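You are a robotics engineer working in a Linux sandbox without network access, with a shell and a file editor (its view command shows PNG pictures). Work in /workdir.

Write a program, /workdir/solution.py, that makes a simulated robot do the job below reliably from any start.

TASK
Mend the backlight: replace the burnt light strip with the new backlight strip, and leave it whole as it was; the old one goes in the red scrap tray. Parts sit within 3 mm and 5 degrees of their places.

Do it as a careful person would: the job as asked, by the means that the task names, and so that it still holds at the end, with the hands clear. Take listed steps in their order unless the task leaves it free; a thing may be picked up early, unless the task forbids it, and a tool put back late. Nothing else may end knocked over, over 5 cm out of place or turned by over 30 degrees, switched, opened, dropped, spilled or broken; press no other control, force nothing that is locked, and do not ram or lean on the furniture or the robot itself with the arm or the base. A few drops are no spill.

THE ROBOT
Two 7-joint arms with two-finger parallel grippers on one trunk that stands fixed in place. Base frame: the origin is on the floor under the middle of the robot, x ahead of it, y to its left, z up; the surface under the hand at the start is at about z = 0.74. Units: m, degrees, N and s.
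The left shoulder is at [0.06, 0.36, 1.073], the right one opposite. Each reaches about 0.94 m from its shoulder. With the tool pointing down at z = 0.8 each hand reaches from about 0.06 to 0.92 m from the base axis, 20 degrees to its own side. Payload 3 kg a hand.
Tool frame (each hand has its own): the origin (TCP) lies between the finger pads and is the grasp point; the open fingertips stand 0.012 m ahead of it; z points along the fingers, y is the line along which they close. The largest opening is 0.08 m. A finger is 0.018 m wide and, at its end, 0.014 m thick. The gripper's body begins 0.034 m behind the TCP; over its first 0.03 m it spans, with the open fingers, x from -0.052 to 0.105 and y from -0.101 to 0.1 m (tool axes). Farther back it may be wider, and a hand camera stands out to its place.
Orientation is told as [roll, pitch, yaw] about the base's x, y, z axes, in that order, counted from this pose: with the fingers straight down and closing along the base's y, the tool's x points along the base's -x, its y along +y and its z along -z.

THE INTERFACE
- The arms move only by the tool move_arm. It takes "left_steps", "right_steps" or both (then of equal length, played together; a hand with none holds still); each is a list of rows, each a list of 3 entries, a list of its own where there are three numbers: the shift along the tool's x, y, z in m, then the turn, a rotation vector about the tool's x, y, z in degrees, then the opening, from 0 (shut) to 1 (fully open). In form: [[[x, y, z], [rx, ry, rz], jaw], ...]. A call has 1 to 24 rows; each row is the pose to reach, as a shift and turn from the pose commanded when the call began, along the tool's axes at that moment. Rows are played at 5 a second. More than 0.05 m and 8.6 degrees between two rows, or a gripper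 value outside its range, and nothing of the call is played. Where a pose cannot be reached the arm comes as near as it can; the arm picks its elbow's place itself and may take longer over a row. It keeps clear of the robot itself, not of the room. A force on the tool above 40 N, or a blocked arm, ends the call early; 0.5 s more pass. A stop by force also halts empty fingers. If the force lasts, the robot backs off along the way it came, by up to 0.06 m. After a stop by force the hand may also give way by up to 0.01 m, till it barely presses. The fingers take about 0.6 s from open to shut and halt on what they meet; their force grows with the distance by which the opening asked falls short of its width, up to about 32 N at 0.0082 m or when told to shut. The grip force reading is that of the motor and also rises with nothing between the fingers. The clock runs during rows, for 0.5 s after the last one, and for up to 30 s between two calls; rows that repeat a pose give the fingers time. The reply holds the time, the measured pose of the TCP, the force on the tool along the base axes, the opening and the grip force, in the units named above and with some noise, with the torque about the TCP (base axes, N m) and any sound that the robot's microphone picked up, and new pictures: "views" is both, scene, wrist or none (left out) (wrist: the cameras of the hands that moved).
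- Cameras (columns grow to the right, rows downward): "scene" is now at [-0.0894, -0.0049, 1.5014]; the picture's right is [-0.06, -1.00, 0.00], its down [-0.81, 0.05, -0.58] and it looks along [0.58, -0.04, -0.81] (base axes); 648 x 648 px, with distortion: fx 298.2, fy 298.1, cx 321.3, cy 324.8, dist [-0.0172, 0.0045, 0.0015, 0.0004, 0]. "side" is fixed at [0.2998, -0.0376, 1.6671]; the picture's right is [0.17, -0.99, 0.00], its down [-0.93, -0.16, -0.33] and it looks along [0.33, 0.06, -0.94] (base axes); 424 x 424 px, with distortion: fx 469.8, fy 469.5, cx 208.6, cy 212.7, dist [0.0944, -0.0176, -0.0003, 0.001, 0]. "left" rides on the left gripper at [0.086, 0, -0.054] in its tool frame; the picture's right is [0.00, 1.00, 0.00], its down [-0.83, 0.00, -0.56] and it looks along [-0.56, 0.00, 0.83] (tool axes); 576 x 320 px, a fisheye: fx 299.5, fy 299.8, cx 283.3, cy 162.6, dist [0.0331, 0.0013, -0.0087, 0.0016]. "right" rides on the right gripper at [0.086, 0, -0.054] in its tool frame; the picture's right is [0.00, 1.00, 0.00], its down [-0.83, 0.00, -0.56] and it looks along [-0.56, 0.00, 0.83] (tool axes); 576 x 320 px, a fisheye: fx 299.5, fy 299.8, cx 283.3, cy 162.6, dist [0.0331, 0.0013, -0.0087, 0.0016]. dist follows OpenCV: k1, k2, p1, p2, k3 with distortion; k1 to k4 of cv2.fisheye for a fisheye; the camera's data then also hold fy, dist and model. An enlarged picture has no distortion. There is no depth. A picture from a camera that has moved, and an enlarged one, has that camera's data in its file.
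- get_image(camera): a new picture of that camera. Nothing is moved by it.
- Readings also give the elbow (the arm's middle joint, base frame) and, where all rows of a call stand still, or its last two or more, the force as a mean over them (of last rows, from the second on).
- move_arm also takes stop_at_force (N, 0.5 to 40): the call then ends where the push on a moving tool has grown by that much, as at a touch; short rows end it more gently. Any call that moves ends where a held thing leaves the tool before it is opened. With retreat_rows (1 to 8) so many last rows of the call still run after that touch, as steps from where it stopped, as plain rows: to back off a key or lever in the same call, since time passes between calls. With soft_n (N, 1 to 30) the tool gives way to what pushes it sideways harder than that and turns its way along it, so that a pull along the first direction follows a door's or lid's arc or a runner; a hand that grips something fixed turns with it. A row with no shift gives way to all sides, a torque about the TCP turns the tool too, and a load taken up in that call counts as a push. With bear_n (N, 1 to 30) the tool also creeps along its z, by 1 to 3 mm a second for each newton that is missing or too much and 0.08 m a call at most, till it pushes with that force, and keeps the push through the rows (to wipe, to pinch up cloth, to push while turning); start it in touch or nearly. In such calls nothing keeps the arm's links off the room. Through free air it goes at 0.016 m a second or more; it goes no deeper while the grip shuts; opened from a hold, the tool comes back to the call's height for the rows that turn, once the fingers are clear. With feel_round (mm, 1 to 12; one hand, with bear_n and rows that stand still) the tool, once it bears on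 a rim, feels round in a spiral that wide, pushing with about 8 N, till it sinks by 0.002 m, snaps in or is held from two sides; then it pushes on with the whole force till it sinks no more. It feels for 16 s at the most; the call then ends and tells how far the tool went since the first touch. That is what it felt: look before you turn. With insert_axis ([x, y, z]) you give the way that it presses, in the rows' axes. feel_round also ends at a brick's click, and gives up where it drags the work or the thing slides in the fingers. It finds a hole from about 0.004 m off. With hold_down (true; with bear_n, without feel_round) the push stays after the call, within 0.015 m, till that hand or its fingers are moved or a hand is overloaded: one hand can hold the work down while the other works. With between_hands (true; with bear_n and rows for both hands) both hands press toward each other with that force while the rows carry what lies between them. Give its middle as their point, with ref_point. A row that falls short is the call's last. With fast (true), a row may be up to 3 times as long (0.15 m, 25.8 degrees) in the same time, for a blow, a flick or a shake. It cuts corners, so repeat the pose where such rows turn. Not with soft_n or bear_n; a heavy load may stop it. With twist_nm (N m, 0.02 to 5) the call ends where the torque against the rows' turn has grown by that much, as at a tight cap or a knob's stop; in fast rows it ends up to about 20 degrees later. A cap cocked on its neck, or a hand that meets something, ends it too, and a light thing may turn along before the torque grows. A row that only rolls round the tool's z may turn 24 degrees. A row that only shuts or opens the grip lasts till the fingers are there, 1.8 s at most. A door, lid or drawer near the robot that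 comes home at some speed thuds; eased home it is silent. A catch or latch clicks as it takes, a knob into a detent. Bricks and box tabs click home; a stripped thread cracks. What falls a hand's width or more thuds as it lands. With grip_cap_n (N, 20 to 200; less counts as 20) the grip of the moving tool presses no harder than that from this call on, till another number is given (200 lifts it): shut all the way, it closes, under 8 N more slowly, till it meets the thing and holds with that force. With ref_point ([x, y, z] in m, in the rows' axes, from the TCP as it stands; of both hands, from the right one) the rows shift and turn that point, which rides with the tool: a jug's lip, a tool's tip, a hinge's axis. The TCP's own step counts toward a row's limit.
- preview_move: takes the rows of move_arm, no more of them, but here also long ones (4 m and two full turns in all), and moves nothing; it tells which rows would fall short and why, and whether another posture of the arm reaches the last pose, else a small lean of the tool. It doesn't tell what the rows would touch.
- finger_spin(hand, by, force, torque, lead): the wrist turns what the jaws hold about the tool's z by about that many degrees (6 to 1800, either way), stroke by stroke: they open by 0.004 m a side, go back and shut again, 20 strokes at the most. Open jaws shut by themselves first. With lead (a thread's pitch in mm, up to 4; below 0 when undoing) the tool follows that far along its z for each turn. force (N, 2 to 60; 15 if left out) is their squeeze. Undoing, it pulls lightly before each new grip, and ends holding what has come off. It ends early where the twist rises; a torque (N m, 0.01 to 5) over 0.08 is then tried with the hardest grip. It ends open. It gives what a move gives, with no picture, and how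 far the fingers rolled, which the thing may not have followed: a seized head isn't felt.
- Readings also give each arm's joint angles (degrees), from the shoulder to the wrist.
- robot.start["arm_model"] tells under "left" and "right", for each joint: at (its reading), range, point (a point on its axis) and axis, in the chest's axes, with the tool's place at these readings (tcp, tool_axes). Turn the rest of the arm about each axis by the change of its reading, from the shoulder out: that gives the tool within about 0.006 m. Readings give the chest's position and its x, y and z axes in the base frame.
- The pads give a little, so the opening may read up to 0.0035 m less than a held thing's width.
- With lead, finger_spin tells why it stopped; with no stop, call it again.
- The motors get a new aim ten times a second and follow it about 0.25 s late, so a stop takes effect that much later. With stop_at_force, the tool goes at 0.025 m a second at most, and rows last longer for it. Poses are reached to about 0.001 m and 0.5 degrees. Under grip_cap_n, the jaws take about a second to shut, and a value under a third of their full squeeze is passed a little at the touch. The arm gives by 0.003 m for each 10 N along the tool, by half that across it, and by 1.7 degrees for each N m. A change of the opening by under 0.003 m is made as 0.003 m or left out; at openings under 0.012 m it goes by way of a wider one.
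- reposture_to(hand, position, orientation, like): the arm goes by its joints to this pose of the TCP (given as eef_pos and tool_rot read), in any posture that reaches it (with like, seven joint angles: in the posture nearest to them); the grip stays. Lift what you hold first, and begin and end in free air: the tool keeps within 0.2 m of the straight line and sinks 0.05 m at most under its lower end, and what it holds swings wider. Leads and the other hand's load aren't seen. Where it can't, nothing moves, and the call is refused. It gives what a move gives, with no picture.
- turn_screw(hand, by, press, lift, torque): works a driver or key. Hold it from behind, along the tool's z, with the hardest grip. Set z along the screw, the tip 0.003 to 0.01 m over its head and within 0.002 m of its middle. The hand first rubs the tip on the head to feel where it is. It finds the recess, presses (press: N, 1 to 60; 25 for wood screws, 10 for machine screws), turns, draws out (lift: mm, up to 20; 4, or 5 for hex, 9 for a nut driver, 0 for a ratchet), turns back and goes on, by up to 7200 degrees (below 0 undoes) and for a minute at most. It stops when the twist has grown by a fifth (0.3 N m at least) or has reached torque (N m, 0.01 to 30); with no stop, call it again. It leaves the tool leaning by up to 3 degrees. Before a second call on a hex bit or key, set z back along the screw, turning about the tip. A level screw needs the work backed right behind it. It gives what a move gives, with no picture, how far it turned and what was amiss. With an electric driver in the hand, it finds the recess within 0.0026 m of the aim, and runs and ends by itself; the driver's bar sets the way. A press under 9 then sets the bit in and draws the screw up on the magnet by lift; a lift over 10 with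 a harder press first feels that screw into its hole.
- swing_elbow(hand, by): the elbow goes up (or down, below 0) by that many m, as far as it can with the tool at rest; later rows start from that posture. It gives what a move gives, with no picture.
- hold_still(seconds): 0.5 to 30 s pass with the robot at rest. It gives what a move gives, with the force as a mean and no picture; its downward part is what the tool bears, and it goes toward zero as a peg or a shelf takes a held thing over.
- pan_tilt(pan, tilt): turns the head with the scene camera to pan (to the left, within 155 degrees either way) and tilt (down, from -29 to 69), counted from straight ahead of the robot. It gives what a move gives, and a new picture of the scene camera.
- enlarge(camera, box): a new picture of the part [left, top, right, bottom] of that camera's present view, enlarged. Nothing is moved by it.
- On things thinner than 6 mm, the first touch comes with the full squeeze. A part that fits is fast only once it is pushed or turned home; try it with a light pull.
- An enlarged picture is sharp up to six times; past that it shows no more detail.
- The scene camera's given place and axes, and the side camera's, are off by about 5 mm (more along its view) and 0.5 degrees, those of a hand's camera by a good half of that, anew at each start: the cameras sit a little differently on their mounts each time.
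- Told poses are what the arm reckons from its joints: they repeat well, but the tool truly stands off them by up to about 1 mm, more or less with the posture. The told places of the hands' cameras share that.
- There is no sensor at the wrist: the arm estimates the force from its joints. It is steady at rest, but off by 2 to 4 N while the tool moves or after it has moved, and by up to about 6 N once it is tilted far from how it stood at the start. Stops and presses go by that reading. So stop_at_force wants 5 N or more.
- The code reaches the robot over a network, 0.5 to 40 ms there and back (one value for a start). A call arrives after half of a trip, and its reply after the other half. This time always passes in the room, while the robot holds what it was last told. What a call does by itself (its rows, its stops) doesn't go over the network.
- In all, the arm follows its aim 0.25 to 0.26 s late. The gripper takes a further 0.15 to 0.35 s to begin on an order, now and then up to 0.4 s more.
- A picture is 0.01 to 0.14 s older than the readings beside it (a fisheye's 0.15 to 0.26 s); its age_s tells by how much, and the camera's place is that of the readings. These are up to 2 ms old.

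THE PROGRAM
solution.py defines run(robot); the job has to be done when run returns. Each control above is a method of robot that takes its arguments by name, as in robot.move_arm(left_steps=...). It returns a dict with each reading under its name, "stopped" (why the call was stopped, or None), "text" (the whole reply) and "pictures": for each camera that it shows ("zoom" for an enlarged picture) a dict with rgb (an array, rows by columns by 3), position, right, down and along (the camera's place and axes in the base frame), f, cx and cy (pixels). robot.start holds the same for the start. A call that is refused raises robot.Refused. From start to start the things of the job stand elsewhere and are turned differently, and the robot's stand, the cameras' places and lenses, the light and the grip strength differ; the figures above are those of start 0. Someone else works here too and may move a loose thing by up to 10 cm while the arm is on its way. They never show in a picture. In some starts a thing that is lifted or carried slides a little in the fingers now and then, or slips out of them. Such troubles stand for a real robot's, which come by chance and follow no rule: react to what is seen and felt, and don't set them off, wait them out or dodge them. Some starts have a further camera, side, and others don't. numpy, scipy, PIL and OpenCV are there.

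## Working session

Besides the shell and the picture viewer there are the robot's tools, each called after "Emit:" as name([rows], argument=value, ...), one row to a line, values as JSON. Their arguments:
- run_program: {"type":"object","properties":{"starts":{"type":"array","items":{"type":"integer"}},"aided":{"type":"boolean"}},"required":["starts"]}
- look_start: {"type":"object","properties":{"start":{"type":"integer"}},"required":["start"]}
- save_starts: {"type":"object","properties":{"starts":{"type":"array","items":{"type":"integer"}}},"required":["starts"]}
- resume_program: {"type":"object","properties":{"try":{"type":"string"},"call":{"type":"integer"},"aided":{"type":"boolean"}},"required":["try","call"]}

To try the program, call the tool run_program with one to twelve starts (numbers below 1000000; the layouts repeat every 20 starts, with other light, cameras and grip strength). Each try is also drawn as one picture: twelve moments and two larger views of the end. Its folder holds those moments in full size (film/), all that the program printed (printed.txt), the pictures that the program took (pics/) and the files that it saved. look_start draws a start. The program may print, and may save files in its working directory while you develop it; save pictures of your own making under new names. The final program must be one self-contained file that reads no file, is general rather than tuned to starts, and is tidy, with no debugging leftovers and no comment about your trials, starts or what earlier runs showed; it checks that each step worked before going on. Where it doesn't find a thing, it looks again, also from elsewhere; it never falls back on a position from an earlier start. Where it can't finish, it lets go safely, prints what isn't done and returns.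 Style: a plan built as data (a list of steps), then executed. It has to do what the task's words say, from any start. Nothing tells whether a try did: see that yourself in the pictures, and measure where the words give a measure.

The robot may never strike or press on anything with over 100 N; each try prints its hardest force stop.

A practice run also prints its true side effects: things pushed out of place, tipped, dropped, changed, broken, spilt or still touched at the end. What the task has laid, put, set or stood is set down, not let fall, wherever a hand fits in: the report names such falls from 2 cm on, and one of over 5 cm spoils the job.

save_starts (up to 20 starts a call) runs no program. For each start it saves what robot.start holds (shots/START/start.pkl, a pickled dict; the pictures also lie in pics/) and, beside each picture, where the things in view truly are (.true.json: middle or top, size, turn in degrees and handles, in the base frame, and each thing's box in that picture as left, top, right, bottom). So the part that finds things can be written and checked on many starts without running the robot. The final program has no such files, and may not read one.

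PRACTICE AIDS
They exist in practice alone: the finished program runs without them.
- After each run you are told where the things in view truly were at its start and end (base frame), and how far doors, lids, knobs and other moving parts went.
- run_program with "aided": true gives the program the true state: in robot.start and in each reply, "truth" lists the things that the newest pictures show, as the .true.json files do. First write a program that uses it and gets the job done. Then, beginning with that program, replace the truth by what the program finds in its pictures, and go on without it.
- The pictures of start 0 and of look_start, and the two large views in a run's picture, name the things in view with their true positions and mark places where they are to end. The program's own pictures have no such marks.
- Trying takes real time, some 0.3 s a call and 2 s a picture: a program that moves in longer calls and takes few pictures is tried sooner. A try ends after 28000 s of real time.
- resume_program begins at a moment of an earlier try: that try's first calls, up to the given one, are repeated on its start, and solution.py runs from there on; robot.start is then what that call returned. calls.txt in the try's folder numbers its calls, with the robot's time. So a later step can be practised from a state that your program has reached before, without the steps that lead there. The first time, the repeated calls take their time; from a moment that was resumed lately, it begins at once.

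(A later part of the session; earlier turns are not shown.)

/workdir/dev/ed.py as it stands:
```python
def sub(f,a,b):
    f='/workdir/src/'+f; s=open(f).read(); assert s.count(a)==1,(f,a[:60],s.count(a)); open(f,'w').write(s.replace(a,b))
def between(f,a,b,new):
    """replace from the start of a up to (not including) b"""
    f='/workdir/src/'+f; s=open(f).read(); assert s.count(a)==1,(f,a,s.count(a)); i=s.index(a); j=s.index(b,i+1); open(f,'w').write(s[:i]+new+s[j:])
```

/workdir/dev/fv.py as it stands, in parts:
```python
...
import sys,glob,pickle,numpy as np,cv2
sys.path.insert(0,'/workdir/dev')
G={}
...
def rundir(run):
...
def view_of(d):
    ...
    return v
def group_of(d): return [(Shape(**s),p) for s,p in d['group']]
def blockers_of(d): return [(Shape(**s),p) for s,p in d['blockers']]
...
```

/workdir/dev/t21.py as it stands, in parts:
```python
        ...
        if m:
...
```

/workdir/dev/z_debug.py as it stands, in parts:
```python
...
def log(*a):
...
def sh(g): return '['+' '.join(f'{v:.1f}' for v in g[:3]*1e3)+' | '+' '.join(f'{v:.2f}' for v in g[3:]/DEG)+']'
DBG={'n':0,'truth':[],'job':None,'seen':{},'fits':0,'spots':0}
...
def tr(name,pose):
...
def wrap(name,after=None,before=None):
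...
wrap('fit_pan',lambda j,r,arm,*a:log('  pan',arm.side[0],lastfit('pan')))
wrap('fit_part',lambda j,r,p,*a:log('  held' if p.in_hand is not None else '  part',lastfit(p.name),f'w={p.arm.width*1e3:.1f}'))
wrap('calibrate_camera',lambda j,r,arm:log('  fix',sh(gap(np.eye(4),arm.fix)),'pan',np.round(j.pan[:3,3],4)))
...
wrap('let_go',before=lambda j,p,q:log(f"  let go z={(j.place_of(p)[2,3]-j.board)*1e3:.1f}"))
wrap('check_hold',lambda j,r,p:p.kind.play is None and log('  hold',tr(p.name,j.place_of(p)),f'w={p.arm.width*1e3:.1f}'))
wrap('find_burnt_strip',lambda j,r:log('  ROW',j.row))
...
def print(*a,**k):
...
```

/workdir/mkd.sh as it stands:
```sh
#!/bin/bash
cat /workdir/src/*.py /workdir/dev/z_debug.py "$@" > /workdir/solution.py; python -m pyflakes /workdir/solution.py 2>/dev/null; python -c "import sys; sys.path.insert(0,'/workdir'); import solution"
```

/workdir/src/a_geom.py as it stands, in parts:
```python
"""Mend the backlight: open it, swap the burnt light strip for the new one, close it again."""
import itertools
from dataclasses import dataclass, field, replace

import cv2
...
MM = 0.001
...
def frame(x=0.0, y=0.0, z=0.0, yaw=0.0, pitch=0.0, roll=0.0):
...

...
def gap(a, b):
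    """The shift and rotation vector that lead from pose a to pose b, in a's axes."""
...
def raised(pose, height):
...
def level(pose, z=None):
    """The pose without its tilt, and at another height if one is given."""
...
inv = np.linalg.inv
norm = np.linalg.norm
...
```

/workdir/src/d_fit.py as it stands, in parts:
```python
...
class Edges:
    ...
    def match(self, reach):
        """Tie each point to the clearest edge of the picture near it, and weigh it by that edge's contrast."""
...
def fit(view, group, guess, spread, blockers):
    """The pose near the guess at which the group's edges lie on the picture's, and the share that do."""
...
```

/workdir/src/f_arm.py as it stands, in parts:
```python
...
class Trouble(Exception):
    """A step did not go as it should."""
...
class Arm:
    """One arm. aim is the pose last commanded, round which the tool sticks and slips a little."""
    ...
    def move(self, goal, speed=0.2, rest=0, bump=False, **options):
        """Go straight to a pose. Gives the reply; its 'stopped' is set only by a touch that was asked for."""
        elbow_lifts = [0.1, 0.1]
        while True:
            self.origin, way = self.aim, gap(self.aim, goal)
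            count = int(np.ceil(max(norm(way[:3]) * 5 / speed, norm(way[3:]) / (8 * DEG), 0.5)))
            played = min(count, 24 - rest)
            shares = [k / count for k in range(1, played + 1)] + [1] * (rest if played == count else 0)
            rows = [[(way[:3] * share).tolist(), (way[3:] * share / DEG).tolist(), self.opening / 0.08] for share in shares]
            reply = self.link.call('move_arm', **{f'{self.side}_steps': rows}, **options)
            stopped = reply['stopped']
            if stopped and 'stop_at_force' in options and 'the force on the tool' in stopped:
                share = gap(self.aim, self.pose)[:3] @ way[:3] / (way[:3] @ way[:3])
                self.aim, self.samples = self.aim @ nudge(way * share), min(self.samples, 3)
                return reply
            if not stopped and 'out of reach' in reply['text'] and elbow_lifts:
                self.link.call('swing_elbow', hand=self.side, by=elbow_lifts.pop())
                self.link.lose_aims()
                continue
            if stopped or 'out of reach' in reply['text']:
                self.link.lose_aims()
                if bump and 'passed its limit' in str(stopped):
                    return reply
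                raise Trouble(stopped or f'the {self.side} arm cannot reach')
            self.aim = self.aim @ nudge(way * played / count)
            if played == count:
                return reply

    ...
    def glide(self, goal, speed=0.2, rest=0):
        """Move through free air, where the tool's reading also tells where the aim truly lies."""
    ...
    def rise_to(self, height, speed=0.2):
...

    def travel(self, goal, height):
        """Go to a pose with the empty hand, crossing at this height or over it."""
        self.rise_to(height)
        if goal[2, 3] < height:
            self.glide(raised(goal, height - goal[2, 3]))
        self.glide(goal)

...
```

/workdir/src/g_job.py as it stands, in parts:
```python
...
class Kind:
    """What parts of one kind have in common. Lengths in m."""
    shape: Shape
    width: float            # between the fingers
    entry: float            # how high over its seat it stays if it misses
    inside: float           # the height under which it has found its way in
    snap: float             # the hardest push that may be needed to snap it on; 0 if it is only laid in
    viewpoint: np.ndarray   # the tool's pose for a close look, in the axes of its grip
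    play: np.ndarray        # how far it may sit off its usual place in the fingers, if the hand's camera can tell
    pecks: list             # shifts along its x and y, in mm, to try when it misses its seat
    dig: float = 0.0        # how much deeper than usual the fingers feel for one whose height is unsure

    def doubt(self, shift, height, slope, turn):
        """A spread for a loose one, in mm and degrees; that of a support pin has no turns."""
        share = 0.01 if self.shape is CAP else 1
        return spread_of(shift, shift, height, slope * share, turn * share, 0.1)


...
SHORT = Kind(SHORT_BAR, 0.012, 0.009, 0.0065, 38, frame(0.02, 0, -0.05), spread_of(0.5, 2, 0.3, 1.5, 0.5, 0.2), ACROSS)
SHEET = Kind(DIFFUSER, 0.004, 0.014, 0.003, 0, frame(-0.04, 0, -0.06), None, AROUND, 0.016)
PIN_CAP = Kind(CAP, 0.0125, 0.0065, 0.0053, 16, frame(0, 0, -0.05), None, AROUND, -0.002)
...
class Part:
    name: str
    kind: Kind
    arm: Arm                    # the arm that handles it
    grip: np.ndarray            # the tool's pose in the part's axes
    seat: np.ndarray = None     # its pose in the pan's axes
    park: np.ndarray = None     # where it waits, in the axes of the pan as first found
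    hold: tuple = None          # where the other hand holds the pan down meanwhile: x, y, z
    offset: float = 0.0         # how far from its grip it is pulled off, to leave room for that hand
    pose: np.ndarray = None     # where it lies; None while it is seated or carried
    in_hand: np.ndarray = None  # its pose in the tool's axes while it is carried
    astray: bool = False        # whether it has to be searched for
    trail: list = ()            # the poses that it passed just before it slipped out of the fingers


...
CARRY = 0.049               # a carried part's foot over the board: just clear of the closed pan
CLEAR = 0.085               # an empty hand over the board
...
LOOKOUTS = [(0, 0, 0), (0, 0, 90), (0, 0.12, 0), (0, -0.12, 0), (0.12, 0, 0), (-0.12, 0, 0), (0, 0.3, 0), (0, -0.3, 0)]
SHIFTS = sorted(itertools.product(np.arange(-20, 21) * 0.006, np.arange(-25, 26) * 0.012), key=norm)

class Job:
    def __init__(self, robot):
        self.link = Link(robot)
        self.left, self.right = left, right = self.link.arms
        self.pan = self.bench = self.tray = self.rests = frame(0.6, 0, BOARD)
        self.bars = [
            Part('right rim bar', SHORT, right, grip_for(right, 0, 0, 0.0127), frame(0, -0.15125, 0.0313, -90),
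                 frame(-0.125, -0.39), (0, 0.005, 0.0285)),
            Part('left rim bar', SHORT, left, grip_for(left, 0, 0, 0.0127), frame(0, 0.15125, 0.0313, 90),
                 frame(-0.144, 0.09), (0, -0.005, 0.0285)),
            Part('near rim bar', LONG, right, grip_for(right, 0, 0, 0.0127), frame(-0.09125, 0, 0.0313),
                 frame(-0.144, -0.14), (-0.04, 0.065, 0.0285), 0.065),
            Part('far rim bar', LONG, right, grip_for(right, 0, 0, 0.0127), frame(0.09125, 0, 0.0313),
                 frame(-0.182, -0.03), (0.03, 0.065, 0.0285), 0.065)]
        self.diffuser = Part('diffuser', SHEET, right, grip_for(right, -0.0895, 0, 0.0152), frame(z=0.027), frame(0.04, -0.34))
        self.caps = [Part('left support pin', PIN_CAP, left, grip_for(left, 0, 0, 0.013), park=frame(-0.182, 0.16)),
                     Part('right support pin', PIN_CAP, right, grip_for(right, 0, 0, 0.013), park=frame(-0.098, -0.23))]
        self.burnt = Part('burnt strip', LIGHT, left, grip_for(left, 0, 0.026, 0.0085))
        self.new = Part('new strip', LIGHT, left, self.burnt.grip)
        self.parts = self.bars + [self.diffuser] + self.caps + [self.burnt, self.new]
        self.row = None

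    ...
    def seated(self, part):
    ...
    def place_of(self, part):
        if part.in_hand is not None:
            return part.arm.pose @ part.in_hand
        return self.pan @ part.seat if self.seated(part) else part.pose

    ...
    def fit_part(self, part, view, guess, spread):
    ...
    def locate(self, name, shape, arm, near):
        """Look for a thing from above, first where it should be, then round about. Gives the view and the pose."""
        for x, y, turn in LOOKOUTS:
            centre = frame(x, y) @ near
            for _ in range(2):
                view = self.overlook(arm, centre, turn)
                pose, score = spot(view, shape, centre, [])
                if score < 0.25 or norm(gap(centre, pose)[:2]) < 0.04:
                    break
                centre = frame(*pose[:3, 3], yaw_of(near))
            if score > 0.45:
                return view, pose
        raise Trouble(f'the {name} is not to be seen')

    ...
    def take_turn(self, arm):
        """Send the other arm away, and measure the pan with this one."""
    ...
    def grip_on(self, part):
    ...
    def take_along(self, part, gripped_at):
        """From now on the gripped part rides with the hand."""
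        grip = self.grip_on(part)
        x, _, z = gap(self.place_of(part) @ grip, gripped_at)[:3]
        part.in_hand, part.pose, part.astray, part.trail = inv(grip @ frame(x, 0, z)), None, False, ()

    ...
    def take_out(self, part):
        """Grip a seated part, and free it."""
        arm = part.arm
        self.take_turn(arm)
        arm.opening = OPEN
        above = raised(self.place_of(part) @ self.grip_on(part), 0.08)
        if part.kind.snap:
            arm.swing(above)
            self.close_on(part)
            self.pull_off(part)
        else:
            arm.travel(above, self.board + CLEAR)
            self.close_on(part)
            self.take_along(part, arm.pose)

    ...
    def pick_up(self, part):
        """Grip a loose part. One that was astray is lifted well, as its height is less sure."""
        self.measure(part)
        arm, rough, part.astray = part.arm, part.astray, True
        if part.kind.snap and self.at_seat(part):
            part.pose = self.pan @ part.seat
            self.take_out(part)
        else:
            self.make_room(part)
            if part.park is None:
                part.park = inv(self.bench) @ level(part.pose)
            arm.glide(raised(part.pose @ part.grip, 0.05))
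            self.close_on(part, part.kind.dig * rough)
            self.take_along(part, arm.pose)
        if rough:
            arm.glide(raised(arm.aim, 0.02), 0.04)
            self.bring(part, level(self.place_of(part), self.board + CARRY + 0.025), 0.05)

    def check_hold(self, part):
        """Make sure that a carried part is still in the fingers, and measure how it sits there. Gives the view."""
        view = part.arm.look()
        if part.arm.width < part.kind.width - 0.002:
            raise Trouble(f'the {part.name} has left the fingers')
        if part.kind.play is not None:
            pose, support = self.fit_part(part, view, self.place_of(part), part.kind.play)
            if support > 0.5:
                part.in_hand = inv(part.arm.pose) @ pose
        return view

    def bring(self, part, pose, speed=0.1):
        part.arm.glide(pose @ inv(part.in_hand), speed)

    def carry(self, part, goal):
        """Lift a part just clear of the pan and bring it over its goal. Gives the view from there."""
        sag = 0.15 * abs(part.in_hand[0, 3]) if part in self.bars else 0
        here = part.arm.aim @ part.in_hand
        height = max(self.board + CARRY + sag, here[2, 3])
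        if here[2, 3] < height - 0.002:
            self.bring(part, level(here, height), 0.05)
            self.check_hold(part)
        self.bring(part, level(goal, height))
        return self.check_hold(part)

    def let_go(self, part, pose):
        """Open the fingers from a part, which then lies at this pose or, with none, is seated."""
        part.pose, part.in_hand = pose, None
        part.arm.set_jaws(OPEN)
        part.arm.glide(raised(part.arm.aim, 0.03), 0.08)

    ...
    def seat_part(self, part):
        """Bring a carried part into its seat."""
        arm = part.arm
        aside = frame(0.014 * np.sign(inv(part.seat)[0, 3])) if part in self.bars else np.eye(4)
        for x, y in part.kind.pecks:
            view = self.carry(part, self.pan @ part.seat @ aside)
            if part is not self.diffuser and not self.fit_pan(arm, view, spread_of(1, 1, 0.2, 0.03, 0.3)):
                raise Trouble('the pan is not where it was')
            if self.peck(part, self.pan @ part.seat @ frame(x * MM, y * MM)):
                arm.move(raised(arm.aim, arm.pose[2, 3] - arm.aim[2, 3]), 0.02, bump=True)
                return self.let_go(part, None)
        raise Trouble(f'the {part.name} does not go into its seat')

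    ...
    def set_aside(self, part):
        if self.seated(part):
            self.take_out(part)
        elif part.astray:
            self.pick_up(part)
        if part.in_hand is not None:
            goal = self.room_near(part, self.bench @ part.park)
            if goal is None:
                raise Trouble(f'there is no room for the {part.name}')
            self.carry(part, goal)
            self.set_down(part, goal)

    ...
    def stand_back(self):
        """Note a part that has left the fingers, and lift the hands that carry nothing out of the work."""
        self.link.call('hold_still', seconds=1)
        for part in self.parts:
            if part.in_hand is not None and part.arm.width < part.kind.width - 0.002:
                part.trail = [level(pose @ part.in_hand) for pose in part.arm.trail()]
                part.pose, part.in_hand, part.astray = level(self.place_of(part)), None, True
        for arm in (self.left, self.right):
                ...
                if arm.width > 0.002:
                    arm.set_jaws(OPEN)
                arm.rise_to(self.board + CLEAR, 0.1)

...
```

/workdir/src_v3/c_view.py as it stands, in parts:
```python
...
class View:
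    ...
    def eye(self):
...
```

```bash
cd /workdir; cat > /tmp/e2.py <<'E'
import sys; sys.path.insert(0,'/workdir/dev')
from ed import *
sub('f_arm.py','''        elbow_lifts = [0.1, 0.1]
''','')
between('f_arm.py',"            if not stopped and 'out of reach' in reply['text'] and elbow_lifts","            if stopped or 'out of reach'","")
sub('f_arm.py','''    def travel(self, goal, height):''','''    def unfold(self, height):
        """Rise to a height, and draw away from the shoulder, near which the arm would meet itself."""
        with suppress(Trouble):
            self.rise_to(height, 0.1)
        away = (self.aim[:3, 3] - self.shoulder)[:2]
        if norm(away) < 0.37:
            self.glide(frame(*away * (0.39 / norm(away) - 1), max(height - self.aim[2, 3], 0)) @ self.aim, 0.1)

    def travel(self, goal, height):''')
sub('a_geom.py','import itertools\n','import itertools\nfrom contextlib import suppress\n')
g='g_job.py'
sub(g,"arm.rise_to(self.board + CLEAR, 0.1)","arm.unfold(self.board + CLEAR)")
sub(g,"frame(-0.125, -0.39)","frame(-0.105, -0.39)")
sub(g,'''whose height is unsure
''','''whose height is unsure
    droop: float = 0.0      # how far it may hang down unseen
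''')
sub(g,"AROUND, 0.016)","AROUND, 0.016, 0.03)")
sub(g,"    astray: bool = False        # whether it has to be searched for","    astray: bool = False        # whether its place, on the board or in the fingers, is unsure")
sub(g,"part.in_hand, part.pose, part.astray, part.trail = inv(grip @ frame(x, 0, z)), None, False, ()","part.in_hand, part.pose, part.trail = inv(grip @ frame(x, 0, z)), None, ()")
sub(g,'''        """Grip a seated part, and free it."""
        arm = part.arm
        self.take_turn(arm)
''','''        """Grip a part that is in its seat, and free it."""
        arm = part.arm
''')
sub(g,'''        """Grip a loose part. One that was astray is lifted well, as its height is less sure."""''','''        """Grip a loose part. One that was astray stays so till it has been set down neatly."""''')
sub(g,'''        if rough:
            arm.glide(raised(arm.aim, 0.02), 0.04)
            self.bring(part, level(self.place_of(part), self.board + CARRY + 0.025), 0.05)
''','''        part.astray = rough
        if rough:
            arm.glide(raised(arm.aim, 0.02), 0.04)
''')
between(g,"        if part.kind.play is not None:","        return view\n","""        if part.kind.play is not None:
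            fits = [self.fit_part(part, view, raised(self.place_of(part), -slide * MM), part.kind.play) for slide in SLIDES]
            pose, support = fits[np.argmax([support - 0.02 * slide for (_, support), slide in zip(fits, SLIDES)])]
            if support > 0.5:
                part.in_hand = inv(part.arm.pose) @ pose
            else:
                part.astray = True
""")
between(g,"    def carry(","    def let_go(",'''    def lift(self, part):
        """Lift a carried part just clear of the pan. Gives whether it had to rise."""
        sag = 0.15 * abs(part.in_hand[0, 3]) if part in self.bars else part.kind.droop
        here, height = part.arm.aim @ part.in_hand, self.board + CARRY + sag + 0.025 * part.astray
        low = here[2, 3] < height - 0.002
        if low:
            self.bring(part, level(here, height), 0.05)
        return low

    def carry(self, part, goal):
        """Bring a carried part over its goal. Gives the view from there."""
        if self.lift(part):
            self.check_hold(part)
            self.lift(part)
        self.bring(part, level(goal, (part.arm.aim @ part.in_hand)[2, 3]))
        return self.check_hold(part)

''')
sub(g,'''            view = self.carry(part, self.pan @ part.seat @ aside)
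''','''            view = self.carry(part, self.pan @ part.seat @ aside)
            if part.astray:
                raise Trouble(f'the {part.name} sits askew in the fingers')
''')
sub(g,'''        if self.seated(part):
            self.take_out(part)
        elif part.astray:
            self.pick_up(part)
''','''        if self.seated(part):
            self.take_turn(part.arm)
            self.take_out(part)
        elif part.astray and part.in_hand is None:
            self.pick_up(part)
''')
sub(g,'''        if part.in_hand is not None:
            self.seat_part(part)
        self.tray''','''        if part.in_hand is not None:
            (self.set_aside if part.astray else self.seat_part)(part)
        self.tray''')
sub(g,'''        if self.seated(part):
            self.take_out(part)
        else:
''','''        if self.seated(part):
            self.take_turn(part.arm)
            self.take_out(part)
        else:
''')
sub(g,"SHIFTS = sorted(","SLIDES = (0, 3, 6)          # how far, in mm, a carried part may have slid down in the fingers\nSHIFTS = sorted(")
E
python /tmp/e2.py; cd dev; cat > t24.py <<'E'
from fv import *
import re,time,collections
from multiprocessing import Pool
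def one(run):
    F=fits(run); out=[]
    for l in open(rundir(run)+'/log.txt'):
        if l.startswith('=='): w=l.split(); step=w[1][:3]+'-'+''.join(x[0] for x in w[2:-2])[-2:]+('L' if w[2] in('near','far') else '')
        m=re.match(r'  held #\d+ f(\d+)',l)
        if not m: continue
        d=F[int(m[1])]
        if d['support']<.7: continue
        v=view_of(d); S={dz:fit(v,group_of(d),raised(d['guess'],dz*MM),d['spread'],blockers_of(d))[1] for dz in (-6,-3,0,3,6)}
        out.append((step,[int(np.argmax([S[true-s]-.02*s for s in (0,3,6)]))*3 for true in (0,3,6)]+list(S.values())))
    return out
S=collections.defaultdict(list)
for o in Pool(2).map(one,['25:%d'%s for s in (0,2,4,5,10,13,15)]+['27:1','27:16']):
    for k,r in o: S[k].append(r)
np.set_printoptions(precision=2,suppress=True,linewidth=200)
for k,v in S.items():
    v=np.array(v); print(k,len(v),[dict(collections.Counter(v[:,i].astype(int).tolist())) for i in range(3)],v[:,3:].mean(0))
E
python t24.py
```

```text
set-rb 36 [{0: 35, 3: 1}, {0: 26, 3: 10}, {3: 26, 6: 10}] [0.49 0.72 0.95 0.91 0.52]
set-rbL 37 [{0: 35, 3: 2}, {0: 28, 3: 9}, {3: 25, 0: 3, 6: 9}] [0.51 0.83 0.93 0.91 0.54]
scr-bs 17 [{0: 17}, {0: 17}, {0: 4, 3: 13}] [0.59 0.94 0.94 0.94 0.69]
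put-ns 20 [{0: 20}, {0: 20}, {0: 12, 3: 8}] [0.6  0.89 0.91 0.9  0.74]
put-rbL 38 [{0: 38}, {3: 14, 0: 24}, {6: 10, 3: 18, 0: 10}] [0.45 0.73 0.93 0.89 0.67]
put-rb 32 [{0: 31, 3: 1}, {0: 25, 6: 1, 3: 6}, {3: 18, 0: 11, 6: 3}] [0.49 0.74 0.94 0.91 0.68]
```

```bash
cd /workdir; cat > /tmp/e3.py <<'E'
import sys; sys.path.insert(0,'/workdir/dev')
from ed import *
g='g_job.py'
sub(g,"SLIDES = (0, 3, 6)          # how far, in mm, a carried part may have slid down in the fingers\n","")
between(g,"            fits = [self.fit_part(part, view, raised(self.place_of(part), -slide","            if support > 0.5:","""            held, slid = (self.fit_part(part, view, raised(self.place_of(part), -slide), part.kind.play) for slide in (0, 0.005))
            pose, support = slid if slid[1] > held[1] + 0.1 else held
""")
s=open('/workdir/dev/z_debug.py').read()
s=s.replace("wrap('fit_part',lambda j,r,p,*a:log(","wrap('fit_part',lambda j,r,p,*a:p.in_hand is None and log(")
s=s.replace("wrap('check_hold',lambda j,r,p:p.kind.play is None and log('  hold',tr(p.name,j.place_of(p)),f'w={p.arm.width*1e3:.1f}'))",
 "wrap('check_hold',lambda j,r,p:log('  hold',f\"#{DBG['n']} f{DBG['fits']-2}\",sh(gap(np.eye(4),j.grip_on(p)@p.in_hand)),tr(p.name,j.place_of(p)),f'w={p.arm.width*1e3:.1f}','ASKEW'*bool(p.astray)))")
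s=s.replace("j.grip_on(p)@p.in_hand","p.grip@p.in_hand")
open('/workdir/dev/z_debug.py','w').write(s)
E
python /tmp/e3.py; ./mkd.sh
```

```text
(no output)
```

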